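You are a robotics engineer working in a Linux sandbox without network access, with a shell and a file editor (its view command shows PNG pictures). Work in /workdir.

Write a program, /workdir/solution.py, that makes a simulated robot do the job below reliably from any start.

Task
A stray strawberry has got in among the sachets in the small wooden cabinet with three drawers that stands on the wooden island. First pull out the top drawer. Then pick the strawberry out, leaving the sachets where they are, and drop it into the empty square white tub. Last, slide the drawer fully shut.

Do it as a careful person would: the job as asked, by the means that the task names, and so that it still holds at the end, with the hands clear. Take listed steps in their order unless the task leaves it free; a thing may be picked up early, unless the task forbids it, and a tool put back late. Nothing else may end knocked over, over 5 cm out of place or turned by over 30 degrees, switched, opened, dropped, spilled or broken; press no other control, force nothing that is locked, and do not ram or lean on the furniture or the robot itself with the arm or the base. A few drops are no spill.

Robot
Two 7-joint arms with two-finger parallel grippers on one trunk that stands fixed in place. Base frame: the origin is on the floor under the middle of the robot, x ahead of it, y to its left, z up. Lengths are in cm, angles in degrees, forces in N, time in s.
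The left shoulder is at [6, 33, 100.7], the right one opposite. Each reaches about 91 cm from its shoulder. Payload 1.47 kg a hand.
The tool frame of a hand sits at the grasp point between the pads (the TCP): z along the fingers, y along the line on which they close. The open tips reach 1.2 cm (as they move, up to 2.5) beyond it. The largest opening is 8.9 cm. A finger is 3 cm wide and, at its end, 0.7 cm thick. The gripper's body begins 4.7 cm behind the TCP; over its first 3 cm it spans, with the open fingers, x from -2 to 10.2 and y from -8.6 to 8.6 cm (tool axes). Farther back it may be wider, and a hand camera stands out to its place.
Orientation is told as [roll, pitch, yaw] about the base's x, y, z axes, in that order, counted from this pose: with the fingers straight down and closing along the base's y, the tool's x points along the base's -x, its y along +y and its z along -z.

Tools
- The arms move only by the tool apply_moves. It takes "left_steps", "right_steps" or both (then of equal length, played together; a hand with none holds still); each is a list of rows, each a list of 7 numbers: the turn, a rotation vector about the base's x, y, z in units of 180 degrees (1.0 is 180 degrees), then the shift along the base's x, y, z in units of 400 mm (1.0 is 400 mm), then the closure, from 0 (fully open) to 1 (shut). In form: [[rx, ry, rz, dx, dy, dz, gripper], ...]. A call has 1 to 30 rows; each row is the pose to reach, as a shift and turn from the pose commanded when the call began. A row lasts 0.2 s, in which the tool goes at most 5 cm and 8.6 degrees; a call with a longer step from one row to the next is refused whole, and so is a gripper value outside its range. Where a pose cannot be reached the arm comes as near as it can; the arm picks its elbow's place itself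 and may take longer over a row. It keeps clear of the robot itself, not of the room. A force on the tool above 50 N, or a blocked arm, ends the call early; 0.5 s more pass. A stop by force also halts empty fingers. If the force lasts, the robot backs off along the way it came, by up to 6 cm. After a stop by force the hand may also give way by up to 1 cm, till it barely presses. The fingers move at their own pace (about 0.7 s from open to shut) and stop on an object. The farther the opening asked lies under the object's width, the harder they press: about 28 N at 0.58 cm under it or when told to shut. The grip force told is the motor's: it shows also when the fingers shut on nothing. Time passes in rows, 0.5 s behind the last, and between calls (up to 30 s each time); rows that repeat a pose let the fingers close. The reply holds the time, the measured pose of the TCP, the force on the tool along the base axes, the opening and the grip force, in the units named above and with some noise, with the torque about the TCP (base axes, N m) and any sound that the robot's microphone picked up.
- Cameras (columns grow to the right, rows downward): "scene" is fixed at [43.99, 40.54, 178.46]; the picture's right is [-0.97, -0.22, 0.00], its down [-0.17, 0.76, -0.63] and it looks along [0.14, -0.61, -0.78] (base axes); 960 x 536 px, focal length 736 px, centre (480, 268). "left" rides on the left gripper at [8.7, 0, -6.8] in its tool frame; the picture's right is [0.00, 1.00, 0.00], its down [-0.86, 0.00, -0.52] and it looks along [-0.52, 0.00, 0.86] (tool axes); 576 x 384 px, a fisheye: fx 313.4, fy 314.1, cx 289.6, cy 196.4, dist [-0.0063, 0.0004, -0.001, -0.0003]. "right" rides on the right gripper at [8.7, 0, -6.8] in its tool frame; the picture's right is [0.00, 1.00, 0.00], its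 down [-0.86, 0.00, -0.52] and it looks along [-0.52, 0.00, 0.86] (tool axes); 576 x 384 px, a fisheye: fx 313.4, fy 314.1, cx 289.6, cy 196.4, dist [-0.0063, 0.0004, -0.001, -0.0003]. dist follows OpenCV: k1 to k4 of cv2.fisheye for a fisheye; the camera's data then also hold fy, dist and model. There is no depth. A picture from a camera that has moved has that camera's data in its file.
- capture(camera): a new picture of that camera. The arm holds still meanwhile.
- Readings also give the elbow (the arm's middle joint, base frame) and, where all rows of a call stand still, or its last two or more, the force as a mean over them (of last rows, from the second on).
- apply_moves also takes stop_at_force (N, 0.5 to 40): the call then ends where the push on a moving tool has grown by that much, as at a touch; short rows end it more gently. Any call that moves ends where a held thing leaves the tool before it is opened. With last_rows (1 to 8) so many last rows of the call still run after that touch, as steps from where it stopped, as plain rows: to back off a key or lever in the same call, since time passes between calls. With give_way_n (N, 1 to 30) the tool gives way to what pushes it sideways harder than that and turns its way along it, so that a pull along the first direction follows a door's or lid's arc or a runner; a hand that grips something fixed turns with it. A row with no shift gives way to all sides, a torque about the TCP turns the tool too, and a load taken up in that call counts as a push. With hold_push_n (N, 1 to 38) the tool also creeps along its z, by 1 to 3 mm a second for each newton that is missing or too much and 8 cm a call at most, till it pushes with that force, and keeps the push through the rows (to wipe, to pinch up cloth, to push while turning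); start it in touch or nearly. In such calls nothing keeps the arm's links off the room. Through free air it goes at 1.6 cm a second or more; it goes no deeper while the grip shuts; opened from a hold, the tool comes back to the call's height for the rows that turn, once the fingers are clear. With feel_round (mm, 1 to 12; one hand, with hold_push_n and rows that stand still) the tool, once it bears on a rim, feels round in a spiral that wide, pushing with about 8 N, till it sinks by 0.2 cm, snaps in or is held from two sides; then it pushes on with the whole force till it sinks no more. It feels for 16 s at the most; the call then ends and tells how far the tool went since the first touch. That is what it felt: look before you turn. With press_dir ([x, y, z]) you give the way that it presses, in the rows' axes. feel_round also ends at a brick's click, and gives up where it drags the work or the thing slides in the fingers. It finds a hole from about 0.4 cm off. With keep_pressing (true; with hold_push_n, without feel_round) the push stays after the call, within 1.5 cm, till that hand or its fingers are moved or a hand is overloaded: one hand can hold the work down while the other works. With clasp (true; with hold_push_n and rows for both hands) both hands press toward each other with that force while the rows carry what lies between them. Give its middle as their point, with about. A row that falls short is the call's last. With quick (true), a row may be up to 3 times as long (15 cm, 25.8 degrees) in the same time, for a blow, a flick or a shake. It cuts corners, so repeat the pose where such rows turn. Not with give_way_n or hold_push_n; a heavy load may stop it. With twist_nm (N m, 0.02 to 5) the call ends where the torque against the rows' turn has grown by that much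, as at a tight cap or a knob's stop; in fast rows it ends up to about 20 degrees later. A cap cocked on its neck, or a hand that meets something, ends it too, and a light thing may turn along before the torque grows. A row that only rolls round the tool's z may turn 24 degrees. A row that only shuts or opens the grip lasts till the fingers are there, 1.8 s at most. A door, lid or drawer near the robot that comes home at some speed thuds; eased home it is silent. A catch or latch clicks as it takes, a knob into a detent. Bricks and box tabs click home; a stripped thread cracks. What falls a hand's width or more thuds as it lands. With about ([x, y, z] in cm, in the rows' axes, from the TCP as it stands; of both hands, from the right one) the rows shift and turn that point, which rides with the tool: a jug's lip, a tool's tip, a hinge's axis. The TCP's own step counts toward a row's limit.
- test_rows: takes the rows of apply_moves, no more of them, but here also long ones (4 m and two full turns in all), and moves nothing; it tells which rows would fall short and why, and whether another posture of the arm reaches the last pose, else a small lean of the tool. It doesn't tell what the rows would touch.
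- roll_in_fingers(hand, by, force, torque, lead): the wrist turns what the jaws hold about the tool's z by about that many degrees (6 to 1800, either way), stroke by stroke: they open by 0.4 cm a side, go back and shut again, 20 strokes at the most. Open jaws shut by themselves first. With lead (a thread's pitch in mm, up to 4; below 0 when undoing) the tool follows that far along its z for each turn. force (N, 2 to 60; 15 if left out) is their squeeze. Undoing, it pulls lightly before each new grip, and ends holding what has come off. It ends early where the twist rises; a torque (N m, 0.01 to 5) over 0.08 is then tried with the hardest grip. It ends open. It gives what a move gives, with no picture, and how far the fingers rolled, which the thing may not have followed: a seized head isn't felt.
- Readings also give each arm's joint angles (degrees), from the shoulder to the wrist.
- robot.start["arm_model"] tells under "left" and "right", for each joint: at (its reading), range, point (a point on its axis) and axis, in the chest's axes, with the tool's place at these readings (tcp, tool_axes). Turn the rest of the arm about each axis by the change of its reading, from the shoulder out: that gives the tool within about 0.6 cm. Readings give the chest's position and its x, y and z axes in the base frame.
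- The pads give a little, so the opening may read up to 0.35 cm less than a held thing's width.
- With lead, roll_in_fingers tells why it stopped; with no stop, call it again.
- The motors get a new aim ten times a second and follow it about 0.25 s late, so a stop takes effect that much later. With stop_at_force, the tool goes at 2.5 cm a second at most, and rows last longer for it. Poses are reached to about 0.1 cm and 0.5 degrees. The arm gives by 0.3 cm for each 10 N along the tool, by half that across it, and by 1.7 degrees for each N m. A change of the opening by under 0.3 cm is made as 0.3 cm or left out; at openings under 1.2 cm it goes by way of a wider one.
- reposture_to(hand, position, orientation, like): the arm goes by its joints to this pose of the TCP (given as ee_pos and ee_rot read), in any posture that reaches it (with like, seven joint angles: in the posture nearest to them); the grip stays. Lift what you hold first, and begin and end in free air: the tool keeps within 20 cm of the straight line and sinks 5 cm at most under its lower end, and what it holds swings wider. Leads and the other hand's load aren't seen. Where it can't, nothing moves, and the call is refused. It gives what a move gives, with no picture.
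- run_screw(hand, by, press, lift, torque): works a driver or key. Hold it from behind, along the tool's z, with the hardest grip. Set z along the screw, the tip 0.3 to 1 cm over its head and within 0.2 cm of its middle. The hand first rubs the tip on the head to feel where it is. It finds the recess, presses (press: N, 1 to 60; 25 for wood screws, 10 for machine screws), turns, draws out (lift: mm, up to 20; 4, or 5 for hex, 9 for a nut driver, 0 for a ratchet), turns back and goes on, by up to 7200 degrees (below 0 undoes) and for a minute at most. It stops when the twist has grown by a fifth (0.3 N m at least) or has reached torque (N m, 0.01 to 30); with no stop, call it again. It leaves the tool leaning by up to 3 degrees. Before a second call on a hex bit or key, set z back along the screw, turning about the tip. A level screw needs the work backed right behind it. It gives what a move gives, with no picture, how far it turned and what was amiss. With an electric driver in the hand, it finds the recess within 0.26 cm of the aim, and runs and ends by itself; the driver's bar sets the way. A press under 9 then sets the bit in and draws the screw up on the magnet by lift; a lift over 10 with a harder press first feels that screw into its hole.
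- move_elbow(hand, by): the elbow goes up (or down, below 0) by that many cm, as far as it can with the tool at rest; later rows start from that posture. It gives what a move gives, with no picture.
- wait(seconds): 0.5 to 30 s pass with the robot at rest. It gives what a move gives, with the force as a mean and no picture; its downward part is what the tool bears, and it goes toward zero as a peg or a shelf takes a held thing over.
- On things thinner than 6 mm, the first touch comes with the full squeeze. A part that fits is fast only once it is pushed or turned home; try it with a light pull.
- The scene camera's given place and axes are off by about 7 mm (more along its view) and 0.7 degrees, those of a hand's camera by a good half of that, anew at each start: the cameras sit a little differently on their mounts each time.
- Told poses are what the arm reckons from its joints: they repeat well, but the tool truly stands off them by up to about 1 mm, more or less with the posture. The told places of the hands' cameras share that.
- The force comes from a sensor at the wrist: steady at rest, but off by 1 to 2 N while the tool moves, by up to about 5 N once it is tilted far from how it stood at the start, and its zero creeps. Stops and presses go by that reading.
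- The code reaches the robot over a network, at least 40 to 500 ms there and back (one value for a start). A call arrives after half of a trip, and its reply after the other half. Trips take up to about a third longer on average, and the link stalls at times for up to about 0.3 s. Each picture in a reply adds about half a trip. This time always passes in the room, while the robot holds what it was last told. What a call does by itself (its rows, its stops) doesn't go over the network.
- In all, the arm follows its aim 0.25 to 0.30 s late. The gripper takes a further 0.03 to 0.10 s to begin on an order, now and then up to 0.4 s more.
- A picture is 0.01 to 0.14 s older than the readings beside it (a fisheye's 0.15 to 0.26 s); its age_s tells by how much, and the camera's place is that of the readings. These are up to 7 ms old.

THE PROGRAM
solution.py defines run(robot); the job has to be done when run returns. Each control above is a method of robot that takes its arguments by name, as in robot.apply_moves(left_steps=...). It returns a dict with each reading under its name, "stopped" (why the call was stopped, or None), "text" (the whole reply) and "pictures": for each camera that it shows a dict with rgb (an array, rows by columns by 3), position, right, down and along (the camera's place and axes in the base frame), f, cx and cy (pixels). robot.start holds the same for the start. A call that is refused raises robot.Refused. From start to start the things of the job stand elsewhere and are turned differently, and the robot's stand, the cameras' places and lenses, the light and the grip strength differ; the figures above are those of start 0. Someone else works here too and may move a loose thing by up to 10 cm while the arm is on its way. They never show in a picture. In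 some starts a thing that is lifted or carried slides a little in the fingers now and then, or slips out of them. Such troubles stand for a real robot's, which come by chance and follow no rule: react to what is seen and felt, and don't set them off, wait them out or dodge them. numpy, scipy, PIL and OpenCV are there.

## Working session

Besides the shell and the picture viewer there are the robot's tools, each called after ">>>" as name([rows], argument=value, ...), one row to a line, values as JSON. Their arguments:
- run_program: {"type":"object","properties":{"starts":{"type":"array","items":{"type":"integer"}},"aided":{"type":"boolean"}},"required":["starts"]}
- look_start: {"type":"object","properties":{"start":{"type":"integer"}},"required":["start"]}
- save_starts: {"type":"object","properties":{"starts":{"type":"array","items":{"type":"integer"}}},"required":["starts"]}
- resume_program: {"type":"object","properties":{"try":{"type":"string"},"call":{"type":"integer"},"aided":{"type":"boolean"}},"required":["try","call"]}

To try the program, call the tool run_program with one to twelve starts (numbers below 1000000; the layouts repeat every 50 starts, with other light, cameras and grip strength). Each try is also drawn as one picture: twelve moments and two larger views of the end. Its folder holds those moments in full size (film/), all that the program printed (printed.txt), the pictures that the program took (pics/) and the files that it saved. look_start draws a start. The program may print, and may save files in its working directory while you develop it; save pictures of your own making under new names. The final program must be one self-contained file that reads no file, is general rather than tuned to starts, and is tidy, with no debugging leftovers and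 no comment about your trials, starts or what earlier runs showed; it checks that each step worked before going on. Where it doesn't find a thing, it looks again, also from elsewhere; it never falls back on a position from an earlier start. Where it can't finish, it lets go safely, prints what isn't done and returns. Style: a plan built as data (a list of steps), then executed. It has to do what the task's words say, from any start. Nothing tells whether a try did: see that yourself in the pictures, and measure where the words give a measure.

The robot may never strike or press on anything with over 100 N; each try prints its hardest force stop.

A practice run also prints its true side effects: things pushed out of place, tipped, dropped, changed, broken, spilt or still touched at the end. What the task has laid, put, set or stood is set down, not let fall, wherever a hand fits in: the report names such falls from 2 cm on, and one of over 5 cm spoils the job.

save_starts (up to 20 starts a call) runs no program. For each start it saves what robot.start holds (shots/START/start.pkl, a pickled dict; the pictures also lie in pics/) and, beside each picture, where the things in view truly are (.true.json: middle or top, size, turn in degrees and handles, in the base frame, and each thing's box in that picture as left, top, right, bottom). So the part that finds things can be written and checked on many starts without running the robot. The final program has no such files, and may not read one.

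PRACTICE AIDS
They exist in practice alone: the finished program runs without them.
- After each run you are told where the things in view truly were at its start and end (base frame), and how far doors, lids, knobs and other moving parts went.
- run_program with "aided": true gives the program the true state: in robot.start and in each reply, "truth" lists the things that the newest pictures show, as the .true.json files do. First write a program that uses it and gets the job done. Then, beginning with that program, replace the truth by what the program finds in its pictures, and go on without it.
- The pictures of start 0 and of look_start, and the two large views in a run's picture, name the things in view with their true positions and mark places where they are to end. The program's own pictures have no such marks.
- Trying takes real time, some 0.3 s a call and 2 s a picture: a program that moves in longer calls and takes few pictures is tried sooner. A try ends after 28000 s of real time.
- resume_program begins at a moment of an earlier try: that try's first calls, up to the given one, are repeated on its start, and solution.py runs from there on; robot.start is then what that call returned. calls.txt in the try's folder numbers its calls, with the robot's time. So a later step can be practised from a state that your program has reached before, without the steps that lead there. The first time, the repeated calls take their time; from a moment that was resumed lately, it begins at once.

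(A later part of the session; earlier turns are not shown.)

View /workdir/work/z.png

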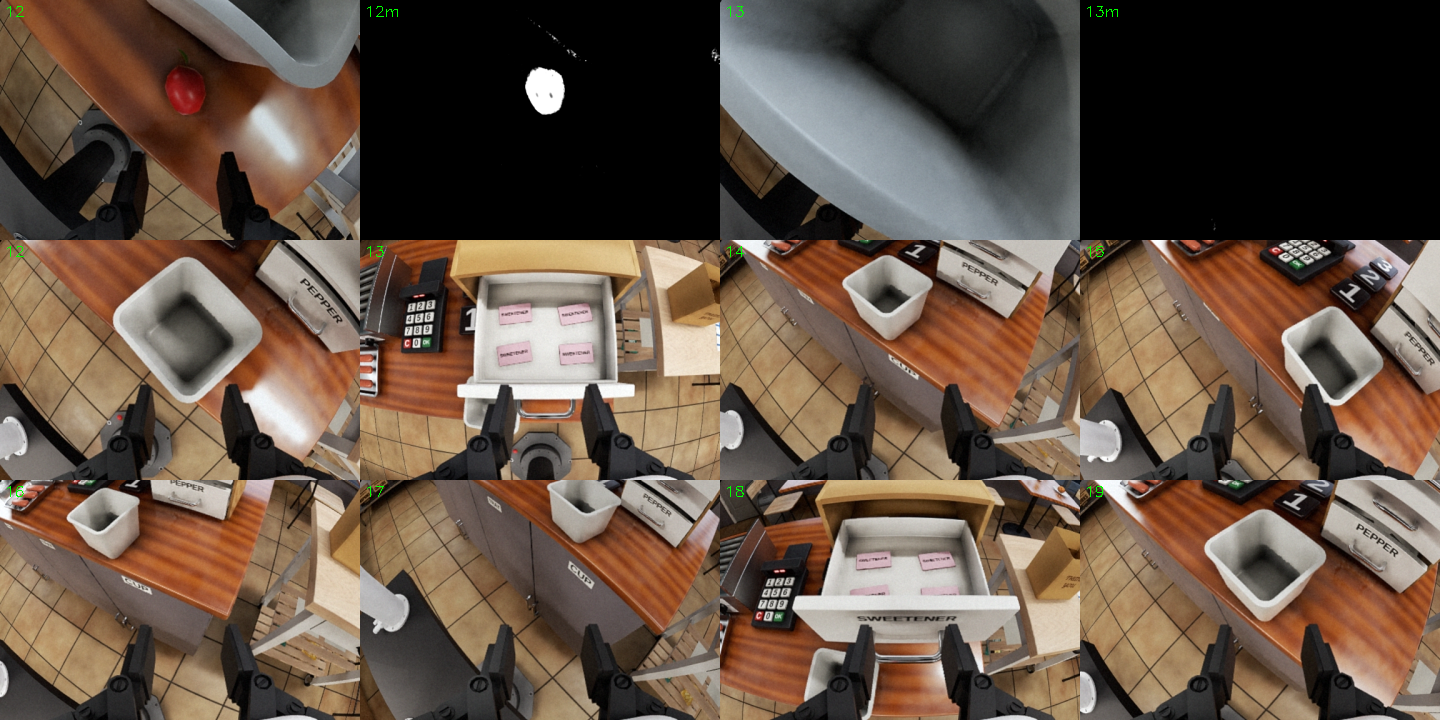

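```bash
cd /workdir/work && wc -l src/* && cat src/a_head.py && cat src/e_job.py
```

```text
   88 src/a_head.py
  539 src/b_vision.py
   47 src/c_robot0.py
  151 src/d_arm.py
  658 src/e_job.py
   59 src/z_dev.py
 1542 total
"""Take a stray strawberry out of a cabinet's top drawer, drop it into a tub and shut the drawer.

Lengths are in cm, angles in degrees, forces in N. The cabinet and the tub are found by fitting
their shapes to the pictures; the same fit corrects the cameras' mounting errors. The job itself
is the list PLAN at the end of the file.
"""
import contextlib
import functools
import itertools
from collections import Counter, namedtuple

import cv2
import numpy as np
from scipy.ndimage import map_coordinates
from scipy.spatial.transform import Rotation

UP = np.array([0.0, 0.0, 1.0])
ISLAND_TOP = 88.0
BERRY_RADII = np.array([1.65, 1.4, 1.35])
FULL_OPENING = 8.88


class Trouble(Exception):
    """A step did not work out."""


# ---------------------------------------------------------------- geometry

def unit(v):
    v = np.asarray(v, float)
    return v / np.maximum(np.linalg.norm(v, axis=-1, keepdims=True), 1e-9)


def wrap(angle):
    return (np.asarray(angle) + 180.0) % 360.0 - 180.0


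def bearing(v):
    return np.degrees(np.arctan2(v[1], v[0]))


def heading(angle):
    a = np.radians(angle)
    return np.stack([np.cos(a), np.sin(a), np.zeros_like(a)], -1)


def turn(vectors):
    """Rotation matrices for rotation vectors in degrees."""
    vectors = np.asarray(vectors, float)
    flat = Rotation.from_rotvec(np.radians(vectors).reshape(-1, 3)).as_matrix()
    return flat.reshape(vectors.shape[:-1] + (3, 3))


def ramp(x, zero, one):
    return np.clip((x - zero) / (one - zero), 0.0, 1.0)


def grid(*axes):
    return np.stack(np.meshgrid(*axes, indexing="ij"), -1).reshape(-1, len(axes)).astype(float)


def box(x0, x1, y0, y1, z0, z1):
    return np.array([[x0, y0, z0], [x1, y1, z1]], float)


def box_distance(points, boxes):
    """Distance of points from the nearest of some boxes, negative inside."""
    nearest = np.full(points.shape[:-1], np.inf, np.float32)
    coords = [np.ascontiguousarray(points[..., k], np.float32) for k in range(3)]
    for low, high in np.asarray(boxes, np.float32):
        gaps = [np.maximum(low[k] - c, c - high[k]) for k, c in enumerate(coords)]
        outside = np.sqrt(sum(np.maximum(g, 0) ** 2 for g in gaps))
        inside = np.minimum(np.maximum(np.maximum(gaps[0], gaps[1]), gaps[2]), 0)
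        nearest = np.minimum(nearest, outside + inside)
    return nearest


def screened(points, eye, boxes):
    """Which points have one of the boxes between them and the eye."""
    way = eye - points
    way[np.abs(way) < 1e-9] = 1e-9
    hidden = np.zeros(len(points), bool)
    for low, high in boxes:
        a, b = (low + 0.03 - points) / way, (high - 0.03 - points) / way
        enter, leave = np.minimum(a, b).max(1), np.maximum(a, b).min(1)
        hidden |= (leave > np.maximum(enter, 0)) & (enter < 1)
    return hidden



# ---------------------------------------------------------------- the job

Approach = namedtuple("Approach", "entry target")


class Job:
    """What is known of the scene, and the actions and checks that the plan is made of."""

    HANDLE_OPENING = 4.0
    BERRY_OPENING = 4.6
    RUN_UP = 0.22
    SQUEEZE = 0.48
    MOST_NUDGE = 3.0
    GIVE_WAY = 2.0
    GENTLE_GRIP = 1.5
    FREE_AIR = 1.5

    def __init__(self, robot):
        self.robot = robot
        self.arms = [Arm(robot, side) for side in ("left", "right")]
        self.arm = None
        self.world = World()
        self.cabinet, self.tub = self.world.cabinet, self.world.tub
        self.cabinet_home = None
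        self.drawn_nearer = 0.0
        self.other_reds = []
        self.lost_over = None
        self.berry = Berry("drawer")
        self.grasp = None
        self.way_out = None
        self.pushed_home = False

    # -------- moving

    def shape(self, opening, spacing):
        """The hand's surface, with the strawberry if it holds it."""
        points = hand_shape(opening, spacing)
        if self.holds_berry():
            ball = unit(grid(*[[-1, -0.4, 0.4, 1]] * 3)) * BERRY_RADII.mean()
            points = np.vstack([points, ball + self.berry.position])
        return points

    def clearance(self, poses, shape, ignore=None):
        """How far the hand stays from the island, the cabinet, its handle and the tub at each pose."""
        def gaps(points):
            yield points[..., 2] - ISLAND_TOP
            if self.cabinet in self.world.found:
                yield box_distance(self.cabinet.local(points), self.cabinet.boxes(ignore != "handle"))
            if self.tub in self.world.found and ignore != "tub":
                yield self.tub.distance(points)

        return np.concatenate([np.min(list(gaps(points)), (0, 2)) for points in hand_points(poses, shape)])

    def nudge(self, poses, shape):
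        """How far the hand would push the tub aside at each pose."""
        overlaps = [self.tub.overlap(points).max(1) for points in hand_points(poses, shape)]
        return np.maximum(np.concatenate(overlaps) + 0.3, 0)

    def routes(self, goal):
        """Ways through free air from the hand's pose to the goal, the shortest first."""
        arm, shape = self.arm, self.shape(max(self.arm.opening, self.arm.asked_opening), 1.2)

        def room(poses):
            return np.minimum(self.clearance(poses, shape), arm.spare_reach(poses) + 1.0)

        out = -self.cabinet.inward
        aside = np.cross(UP, out)
        ends = [arm.pose, goal]
        nodes = np.array(ends + [
            np.r_[end[:3] + shift, attitude[3:]] for end in ends for attitude in ends + [sum(ends) / 2]
            for shift in (5 * UP, 13 * UP, -8 * tool_axes(end)[:, 2], 8 * out, 16 * out,
                          10 * out + 6 * UP, 12 * aside, -12 * aside)])
        rooms = np.minimum(room(nodes), self.FREE_AIR)
        vias = [k for k in range(2, len(nodes)) if rooms[k] >= self.FREE_AIR]
        lengths = sweep(nodes[:, None], nodes) + 3.0
        ways = [(0, *via, 1) for count in range(3) for via in itertools.permutations(vias, count)]
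        ways.sort(key=lambda way: lengths[way[:-1], way[1:]].sum())

        @functools.lru_cache(None)
        def free(a, b):
            poses = poses_between(nodes[a], nodes[b], 1.2)
            needed = np.minimum(rooms[a] + 0.2 * sweep(nodes[a], poses), rooms[b] + 0.2 * sweep(poses, nodes[b]))
            return np.all(room(poses) >= np.minimum(needed, self.FREE_AIR) - 0.25)

        for way in ways:
            if all(map(free, way[:-1], way[1:])):
                yield list(nodes[list(way[1:])])

    def try_travel(self, choices):
        """Go to the first pose of the first choice whose poses can all be reached; returns it."""
        for choice in itertools.islice(choices, 8):
            for route in itertools.islice(self.routes(choice[0]), 2):
                if self.arm.can_follow(route + list(choice[1:])):
                    for pose in route:
                        self.arm.go(pose, 1.8 if self.holds_berry() else 2.5)
                    return choice
        return None

    def travel(self, choices):
        """As try_travel, but if the arm's posture stands in the way, unwind it and try again."""
        arm = self.arm
        choices, again = itertools.tee(choices)
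        choice = self.try_travel(choices)
        again = list(itertools.islice(again, 8)) if choice is None else []
        if again:
            azimuth = arm.toward(again[0][0][:3])
            self.try_travel([np.r_[arm.shoulder + distance * heading(azimuth) + rise * UP, arm.pose[3:]]]
                            for distance, rise in grid([35, 42], [30, 20]))
            if self.hands_clear():
                arm.unwind(azimuth)
                choice = self.try_travel(again)
        if choice is None:
            raise Trouble(f"the {arm.side} hand finds no free way")
        return choice

    def approaches(self, poses, costs, entries, shape, margin, ignore=None):
        """The clear and reachable ones of these poses, cheapest first, each with an entry."""
        for target in poses[np.argsort(costs)[:200]]:
            for entry in entries(target):
                line = poses_between(entry, target, 0.5)
                if self.arm.spare_reach(line).min() > 0.2 and self.clearance(line, shape, ignore).min() > margin:
                    note("approach", target.round(1), "spare %.1f clear %.2f" % (self.arm.spare_reach(line).min(), self.clearance(line, shape, ignore).min()))  # DEV
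                    yield Approach(entry, target)
                    break

    def enter(self, approach):
        """Feel the way from the entry to the target, ready to stop at a touch."""
        self.way_out = approach.entry
        for attempt in range(3):
            before = self.arm.force
            stopped = self.arm.move(approach.target, 0.4, stop_at_force=3.5)
            if not stopped:
                return
            if np.linalg.norm(self.arm.force - before) > 2.0:
                break
        raise Trouble(f"the hand met something: {stopped}")

    def leave(self):
        way_out, self.way_out = self.way_out, None
        if way_out is not None:
            self.arm.go(way_out, 0.8)

    def park(self, arm):
        """Hold a hand high up at the robot's side, out of the way."""
        for ahead, twist in itertools.product((18, 26), (arm.pose[5], 0.0)):
            pose = np.r_[arm.shoulder + [ahead, 8 * arm.sign, 28], 0, 0, twist]
            if arm.can_follow([pose]):
                arm.go(pose)
                return

    def choose_arm(self, options):
        """Work with the arm that best reaches the tub and one of its options: poses with costs."""
        def strain(arm):
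            poses, costs = options[arm]
            rim = self.tub.point(0, 0, Tub.HEIGHT + 2)
            at_tub = arm.spare_reach(arm.poses(rim, [0, 0, 4], [50, 65, 80], arm.toward(rim), 180)).max()
            at_source = np.min(costs - np.minimum(arm.spare_reach(poses), 4)) if len(poses) else np.inf
            return 100 * (at_tub < 0.5) - 0.1 * at_tub + at_source + 2 * (arm is not self.arm)

        best = min(self.arms, key=strain)
        note("arms", [round(float(strain(a)), 1) for a in self.arms])  # DEV
        if best is not self.arm:
            if self.arm is not None:
                self.stand_clear()
            self.arm = best
            self.park(next(arm for arm in self.arms if arm is not best))

    # -------- looking

    def view(self, camera, picture):
        view = View(camera, picture, np.vstack([arm.balls() for arm in self.arms]))
        self.world.adopt(view)
        if self.cabinet_home is None or (camera == "scene" and self.holds_berry()):
            self.other_reds += [(view.eye, ray) for ray, radius in view.red_spots()]
        dev_view(self, view, picture)  # DEV
        return view

    def look(self, camera=None):
        camera = camera or self.arm.side
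        reply = self.robot.capture(camera=camera)
        dev_truth(reply)  # DEV
        return self.view(camera, reply["pictures"][camera])

    def look_at(self, point, tilt, distance, azimuth=None, roll=180):
        """Look at a point with the hand's camera, from as near this attitude as may be."""
        arm = self.arm
        azimuth = arm.toward(point) if azimuth is None else azimuth
        changes = grid([-20, -10, 0, 10, 20, 30], [-40, -20, 0, 20, 40], [-4, 0, 6, 12, 20, 30])
        changes = changes[tilt + changes[:, 0] <= 90]
        sights = CAMERA_PLACE + np.outer(distance + changes[:, 2], CAMERA_SIGHT)
        poses = arm.poses(point, sights, tilt + changes[:, 0], azimuth + changes[:, 1], roll)
        eyes = poses[:, :3] + tool_axes(poses) @ CAMERA_PLACE
        costs = np.abs(changes) @ [1.0, 0.5, 2.0] + 0.1 * sweep(arm.pose, poses)
        for thing in self.world.found:
            costs += 100 * thing.screens(eyes, point)
        good = (arm.spare_reach(poses) > 1.5) & (self.clearance(poses, self.shape(arm.opening, 1.2)) > 2.5)
        self.travel([pose] for pose in poses[good][np.argsort(costs[good])])
        return self.look()

    def track(self, view, thing):
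        """Update a thing's pose from a picture; search for it if it isn't where it was."""
        fits = self.world.follow(view, thing)
        dev_track(self, view, thing, fits)  # DEV
        if fits is False:
            views = [view] if view.camera == "scene" else [view, self.look("scene")]
            fits = self.world.find(views, thing, near=thing.pose[:2].copy())
            dev_track(self, view, thing, ("find", fits))  # DEV
        return fits

    def search_for(self, thing):
        """Look round for a thing with the scene camera and then with each hand's camera."""
        if self.world.find([self.look("scene")], thing):
            return
        working = self.arm
        for arm in [working] if working else self.arms:
            self.arm = arm
            for azimuth in (0, -35, 35, -70, 70):
                pose = arm.poses(arm.shoulder + 42 * heading(azimuth) + 32 * UP, [0, 0, 0], 65, azimuth, 180)[0]
                with contextlib.suppress(Trouble):
                    self.travel([[pose]])
                    if self.world.find([self.look()], thing):
                        self.arm = working
                        return
            if not working:
                self.park(arm)
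        self.arm = working
        raise Trouble(f"the {thing.name} is nowhere to be seen")

    def see_cabinet(self, view):
        if not self.track(view, self.cabinet):
            view = self.look_at(self.cabinet.point(-3, 0, 30), 70, 34, self.cabinet.yaw)
            if not self.track(view, self.cabinet):
                self.search_for(self.cabinet)

    def see_tub(self, view):
        if not self.track(view, self.tub):
            view = self.look_at(self.tub.point(0, 0, Tub.HEIGHT), 70, 28)
            if not self.track(view, self.tub):
                self.search_for(self.tub)

    def berries(self, view):
        """Where the picture shows a strawberry lying, the likeliest first."""
        cabinet, tub, found = self.cabinet, self.tub, []
        tray, top = cabinet.tray(), cabinet.CARCASS
        beds = [("drawer", cabinet, Cabinet.TRAY_FLOOR, tray[:, :2]),
                ("cabinet", cabinet, top[1, 2], top[:, :2]),
                ("tub", tub, Tub.FLOOR, [-Tub.HALF + 1, Tub.HALF - 1]),
                ("island", tub, 0.0, [[-70, -70], [70, 70]])]
        for ray, radius in view.red_spots():
            for place, thing, height, (low, high) in beds:
                position = view.onto(ray, thing.point(0, 0, height + BERRY_RADII[2])[2])
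                size = radius * np.linalg.norm(position - view.eye) / BERRY_RADII.mean()
                local = thing.local(position)[:2]
                walled = place in ("drawer", "tub")
                if (0.35 < size < 1.8 and np.all((low < local) & (local < high))
                        and (walled or self.could_have_rolled_to(position))
< truncated lines 355-437 >
...ravel the cabinet moves along.
        """
        arm, cabinet, before = self.arm, self.cabinet, self.arm.pose[:3]
        arm.move(shifted(arm.pose, distance * cabinet.inward), pace, **options)
        self.way_out = drawn_back(arm.pose, 7)
        moved = (arm.pose[:3] - before) @ cabinet.inward
        travel = np.clip(cabinet.travel - moved, 0, Cabinet.FULL_TRAVEL)
        cabinet.pose[:2] += (moved + travel - cabinet.travel) * cabinet.inward[:2]
        cabinet.pose[4] = travel
        self.drawn_nearer = cabinet.local(self.cabinet_home)[0]
        self.world.doubt(cabinet, place=0.2, yaw=0.5, travel=0.2)

    def leave_handle(self):
        self.arm.set_opening(self.HANDLE_OPENING)
        self.leave()
        self.see_cabinet(self.look())
        self.drawn_nearer = self.cabinet.local(self.cabinet_home)[0]

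    def pull(self, distance):
        self.take_handle(-distance)
        self.slide(-distance, 0.7, give_way_n=self.GIVE_WAY)
        self.leave_handle()

    def pull_drawer(self):
        self.see_cabinet(self.look_at(self.cabinet.point(-3, 0, 22), 70, 34, self.cabinet.yaw))
        self.pull(Cabinet.FULL_TRAVEL - self.cabinet.travel)

    def shut_drawer(self):
        """Ease the drawer home, and push the cabinet back if it was drawn nearer."""
        cabinet = self.cabinet
        self.take_handle(cabinet.travel + max(self.drawn_nearer, 0.5))
        if cabinet.travel > 1.2:
            self.slide(cabinet.travel - 0.4, 0.7, give_way_n=self.GIVE_WAY)
        self.slide(cabinet.travel + 0.45, 0.05)
        if self.drawn_nearer > 1.0:
            self.slide(self.drawn_nearer + 0.2, 0.6, give_way_n=self.GIVE_WAY)
            self.slide(0.3, 0.1)
        self.leave_handle()
        self.pushed_home = True

    # -------- the strawberry

    def grasps(self, arm, berry):
        """Clear poses at which the fingers lie on both sides of the strawberry, and their costs.

        Those in the drawer may be out of reach as yet. Those on the island may nudge the tub.
        """
        in_drawer = berry.place == "drawer"
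        swings = [0, -7, 7, -15, 15, -25, 25, -35, 35, -50, 50, -70, 70, -90, 90]
        tilt, swing, roll, aside, shy = grid(np.r_[0:30:2.5, 30:71:5], swings, [180, 0],
                                             [-0.6, 0, 0.4, 0.8], [0, 0.3]).T
        azimuth = swing + (self.cabinet.yaw if in_drawer else arm.toward(berry.position))
        headroom = BERRY_RADII[2] - (Cabinet.SACHET_THICKNESS + 0.12 if in_drawer else 0.32)
        sin, cos = np.sin(np.radians(tilt)), np.cos(np.radians(tilt))
        depth = (headroom - (FINGER_HALF_WIDTH - aside) * sin) / cos - shy
        in_tool = np.column_stack([aside * np.cos(np.radians(roll)), 0 * tilt, fingertip(3.0) - depth])
        poses = arm.poses(berry.position, in_tool, tilt, azimuth, roll)
        spare = arm.spare_reach(poses)
        askew = np.abs(wrap(4 * (azimuth - berry.yaw))) / 4
        costs = (np.abs(aside) - 3 * depth + 2 * shy + 0.02 * np.abs(swing) + 3 * (roll == 0)
                 + 0.1 * np.maximum(askew - 15, 0) + 0.4 * np.maximum(3 - spare, 0))
        good = (depth > 0.35) & (in_drawer | (spare > 0.25))
        for spacing in (2.0, 0.4):
            poses, costs = poses[good], costs[good]
            if not len(poses):
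                return poses, costs
            shape = self.shape(self.BERRY_OPENING, spacing)
            clear, nudge = self.clearance(poses, shape, "tub"), self.nudge(poses, shape)
            good = (clear > 0.3) & (nudge < self.MOST_NUDGE)
        costs += 5 * np.maximum(0.65 - clear, 0) + 3 * nudge + 2 * (nudge > 0)
        return poses[good], costs[good]

    def grasp_approaches(self, berry, poses, costs):
        """Ways to these grasps: from above if the tub allows, else level."""
        shape = self.shape(self.BERRY_OPENING, 0.4)
        lean = heading(self.cabinet.yaw if berry.place == "drawer" else self.arm.toward(berry.position))

        def entries(pose):
            above = [pose + np.r_[0, 0, 8.5, more * lean] for more in (20, 10, 0)] + [drawn_back(pose, 9)]
            back = -heading(bearing(pose[3:5]))
            low = [shifted(pose, away * back + rise * UP) for away, rise in ((0, 4), (5, 3), (7, 0), (4.5, 0))]
            for entry in above + low:
                nudges = self.nudge(poses_between(entry, pose, 0.5), shape)
                if not nudges.any() or (entry[2] == pose[2] and nudges[0] == 0 and nudges.max() < self.MOST_NUDGE):
                    yield entry

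        return self.approaches(poses, costs, entries, shape, 0.29, "tub")

    def draw_cabinet_nearer(self, poses):
        """Pull on the open drawer just so far that the cabinet follows and these poses are in reach."""
        cabinet = self.cabinet
        rim = self.tub.place(self.tub.ring(0, Tub.HEIGHT - 5, 9)[0], self.tub.pose)
        for distance in np.arange(1.0, 14.0, 0.5):
            spare = self.arm.spare_reach(shifted(poses, -distance * cabinet.inward)).max()
            crowded = cabinet.distance(rim + distance * cabinet.inward).min() < 1.0
            if spare > (0.5 if crowded else 1.3):
                note("drag", distance, crowded)  # DEV
                self.pull(distance + Cabinet.FULL_TRAVEL - cabinet.travel)
                return
        raise Trouble("the strawberry is out of reach")

    def sighting(self, berry):
        """The strawberry as the hand's camera sees it now, the nearest to where it was."""
        view = self.look()
        if berry.place == "drawer":
            self.world.follow(view, self.cabinet, widely=self.way_out is None)
            dev_track(self, view, self.cabinet, "")  # DEV
        return min(self.berries(view), default=None,
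                   key=lambda seen: np.linalg.norm(seen.position - berry.position))

    def reach_round_berry(self):
        """Bring the open fingers to both sides of the strawberry; False if it has to be found anew."""
        berry = self.berry
        options = {arm: self.grasps(arm, berry) for arm in self.arms}
        if not any(len(poses) for poses, costs in options.values()):
            raise Trouble("there is no room for the fingers round the strawberry")
        self.choose_arm(options)
        arm, (poses, costs) = self.arm, options[self.arm]
        reachable = arm.spare_reach(poses) > 0.25
        if not reachable.any():
            self.draw_cabinet_nearer(poses)
            return False
        arm.set_opening(self.BERRY_OPENING)
        entry, target = self.travel(self.grasp_approaches(berry, poses[reachable], costs[reachable]))
        seen = self.sighting(berry)
        if seen is None or np.linalg.norm(seen.position - berry.position) > 0.5:
            return False
        self.enter(Approach(entry, shifted(target, seen.position - berry.position)))
        berry, seen = seen, self.sighting(seen)
        if seen is None or np.linalg.norm(seen.position - berry.position) > 0.7:
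            self.leave()
            return False
        off_centre = (seen.position - arm.pose[:3]) @ arm.axes[:, 1]
        if abs(off_centre) > 0.15:
            arm.go(shifted(arm.pose, off_centre * arm.axes[:, 1]))
        self.berry = seen._replace(yaw=berry.yaw)
        return True

    def pick_berry(self):
        for attempt in range(4):
            self.find_berry()
            if self.berry_in_tub():
                return
            if self.reach_round_berry():
                break
        else:
            raise Trouble("the strawberry does not stay in one place")
        arm = self.arm
        width = self.berry.width(arm.axes[:, 1])
        note("width %.2f yaw %.0f" % (width, self.berry.yaw), "cab yaw %.0f" % self.cabinet.yaw)  # DEV
        arm.set_opening(width + self.RUN_UP)
        arm.set_opening(width - self.SQUEEZE)
        if arm.grip_force < self.GENTLE_GRIP and arm.asked_opening > 2 * BERRY_RADII.min() - 0.1:
            arm.set_opening(arm.asked_opening - self.SQUEEZE)
        if arm.grip_force < self.GENTLE_GRIP:
            raise Trouble("the fingers closed on nothing")
        self.grasp = self.berry, Approach(self.way_out, arm.pose)
        self.berry = Berry("hand", (self.berry.position - arm.pose[:3]) @ arm.axes)
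        self.leave()

    def put_berry_back(self):
        berry, (entry, target) = self.grasp
        self.travel([[entry]])
        self.enter(Approach(entry, shifted(target, 0.1 * UP)))
        self.arm.set_opening(self.BERRY_OPENING)
        self.berry = berry
        self.leave()

    def releases(self):
        """Approaches that end with the strawberry low over the middle of the tub."""
        arm, middle = self.arm, self.tub.point(0, 0, Tub.HEIGHT)
        tilt, swing, height, short = grid([20, 35, 50, 60, 70, 78, 85], np.arange(-60, 61, 15),
                                          np.arange(-3, 3.1, 1.5), [0, 1.3, 2.6]).T
        azimuth = arm.toward(middle) + swing
        points = middle + np.outer(height, UP) - short[:, None] * heading(azimuth)
        poses = arm.poses(points, self.berry.position, tilt, azimuth, 180)
        shape = self.shape(self.BERRY_OPENING, 0.8)
        clear, spare = self.clearance(poses, shape), arm.spare_reach(poses)
        costs = (0.4 * height + 0.8 * short + 0.02 * np.abs(swing) + 0.02 * np.abs(tilt - 45)
                 + 3 * np.maximum(1.5 - clear, 0) + 0.4 * np.maximum(3 - spare, 0))
        good = (clear > 0.7) & (spare > 0.2)

        def entries(pose):
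            return [shifted(drawn_back(pose, back), rise * UP) for back, rise in ((3, 6), (8, 2), (8, 0))]

        return self.approaches(poses[good], costs[good], entries, shape, 0.7)

    def reach_over_tub(self):
        """Bring the strawberry over the tub; False if the tub turns out to stand elsewhere."""
        tub = self.tub
        expected = tub.pose.copy()
        approach = self.travel(self.releases())
        self.see_tub(self.look())
        if np.abs(tub.pose - expected)[:3] @ [1, 1, 0.1] > 0.8 or sweep(self.arm.pose, approach.entry) > 1:
            return False
        self.enter(approach)
        view = self.look()
        fits = self.world.follow(view, tub)
        dev_track(self, view, tub, fits)  # DEV
        if fits is False:
            self.leave()
        return fits is not False

    def drop_berry(self):
        self.track(self.look("scene"), self.tub)
        for attempt in range(4):
            if next(self.releases(), None) is None:
                self.put_berry_back()
                raise Trouble(f"the {self.arm.side} hand cannot reach the tub")
            if self.reach_over_tub():
                break
        else:
            raise Trouble("the tub does not stay in one place")
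        self.arm.set_opening(self.BERRY_OPENING)
        self.lose_berry()
        views = [self.look()]
        self.leave()
        views.append(self.look())
        for berry in itertools.chain(*map(self.berries, views)):
            if berry.place == "tub":
                self.berry = berry
                return
        self.find_berry()

    # -------- beginning and end

    def survey(self):
        views = [self.view(camera, picture) for camera, picture in self.robot.start["pictures"].items()]
        for thing in (self.cabinet, self.tub):
            if thing not in self.world.found and not self.world.find(views, thing):
                self.search_for(thing)
            dev_track(self, views[0], thing, "found")  # DEV
        tray = self.cabinet.point(-0.6 * Cabinet.FULL_TRAVEL, 0, Cabinet.TRAY_FLOOR + BERRY_RADII[2])
        self.choose_arm({arm: (arm.poses(tray, [0, 0, 2], 20, self.cabinet.yaw, 180), 0) for arm in self.arms})

    def stand_clear(self):
        arm = self.arm
        tilt, distance = grid([45, 65, 25], [32, 38]).T
        azimuth = arm.toward(arm.pose[:3])
        points = arm.shoulder + np.outer(distance, heading(azimuth)) + 28 * UP
        self.travel([pose] for pose in arm.poses(points, [0, 0, 0], tilt, azimuth, 90))

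    def recover(self):
        """After trouble: note a lost strawberry, let go of all else and back out."""
        arm = self.arm
        if arm is None:
            return
        if self.berry.place == "hand" and not self.holds_berry():
            self.lose_berry()
        if not self.holds_berry():
            arm.set_opening(self.BERRY_OPENING)
        if self.way_out is None and self.clearance(arm.pose[None], self.shape(arm.opening, 1.2))[0] < 0.3:
            self.way_out = drawn_back(arm.pose, 8)
        self.leave()
        self.world.doubt(self.cabinet, place=0.5, yaw=1.0, travel=0.3)
        self.track(self.look("scene"), self.cabinet)

    def give_up(self):
        for action in (self.recover, self.put_berry_back, self.stand_clear):
            if self.arm is not None and (action != self.put_berry_back or self.holds_berry()):
                with contextlib.suppress(Trouble, self.robot.Refused):
                    action()

    # -------- checks

    def things_found(self):
        return len(self.world.found) == 2 and self.arm is not None

    def drawer_out(self):
        """Once the strawberry is out of it, the drawer has been out far enough."""
        return self.cabinet.travel > Cabinet.FULL_TRAVEL - 1.0 or self.berry.place not in ("drawer", "lost")

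    def holds_berry(self):
        return self.berry.place == "hand" and self.arm.grip_force > 0.7

    def berry_picked(self):
        return self.holds_berry() or self.berry_in_tub()

    def berry_in_tub(self):
        return self.berry.place == "tub"

    def drawer_shut(self):
        return self.pushed_home and self.cabinet.travel < 0.2 and self.drawn_nearer < 2.5

    def hands_clear(self):
        return self.arm is not None and self.clearance(self.arm.pose[None], self.shape(FULL_OPENING, 1.2))[0] > 10


Step = namedtuple("Step", "goal act done tries")

PLAN = [
    Step("find the cabinet and the tub", Job.survey, Job.things_found, 2),
    Step("pull out the top drawer", Job.pull_drawer, Job.drawer_out, 4),
    Step("pick the strawberry out", Job.pick_berry, Job.berry_picked, 6),
    Step("drop the strawberry into the tub", Job.drop_berry, Job.berry_in_tub, 6),
    Step("slide the drawer shut", Job.shut_drawer, Job.drawer_shut, 4),
    Step("draw the hands clear", Job.stand_clear, Job.hands_clear, 2),
]


def run(robot):
    """Keep working on the first step of the plan that is not done, or has come undone."""
    job, tried = Job(robot), Counter()
    dev_truth(robot.start)  # DEV
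    while step := next((step for step in PLAN if not step.done(job)), None):
        if tried[step.goal] == step.tries:
            job.give_up()
            break
        tried[step.goal] += 1
        print("Step:", step.goal)
        try:
            step.act(job)
        except (Trouble, robot.Refused) as trouble:
            print("Trouble:", trouble)
            with contextlib.suppress(Trouble, robot.Refused):
                job.recover()
    undone = [step.goal for step in PLAN if not step.done(job)]
    print("Not done: " + "; ".join(undone) if undone else "The job is done.")
```

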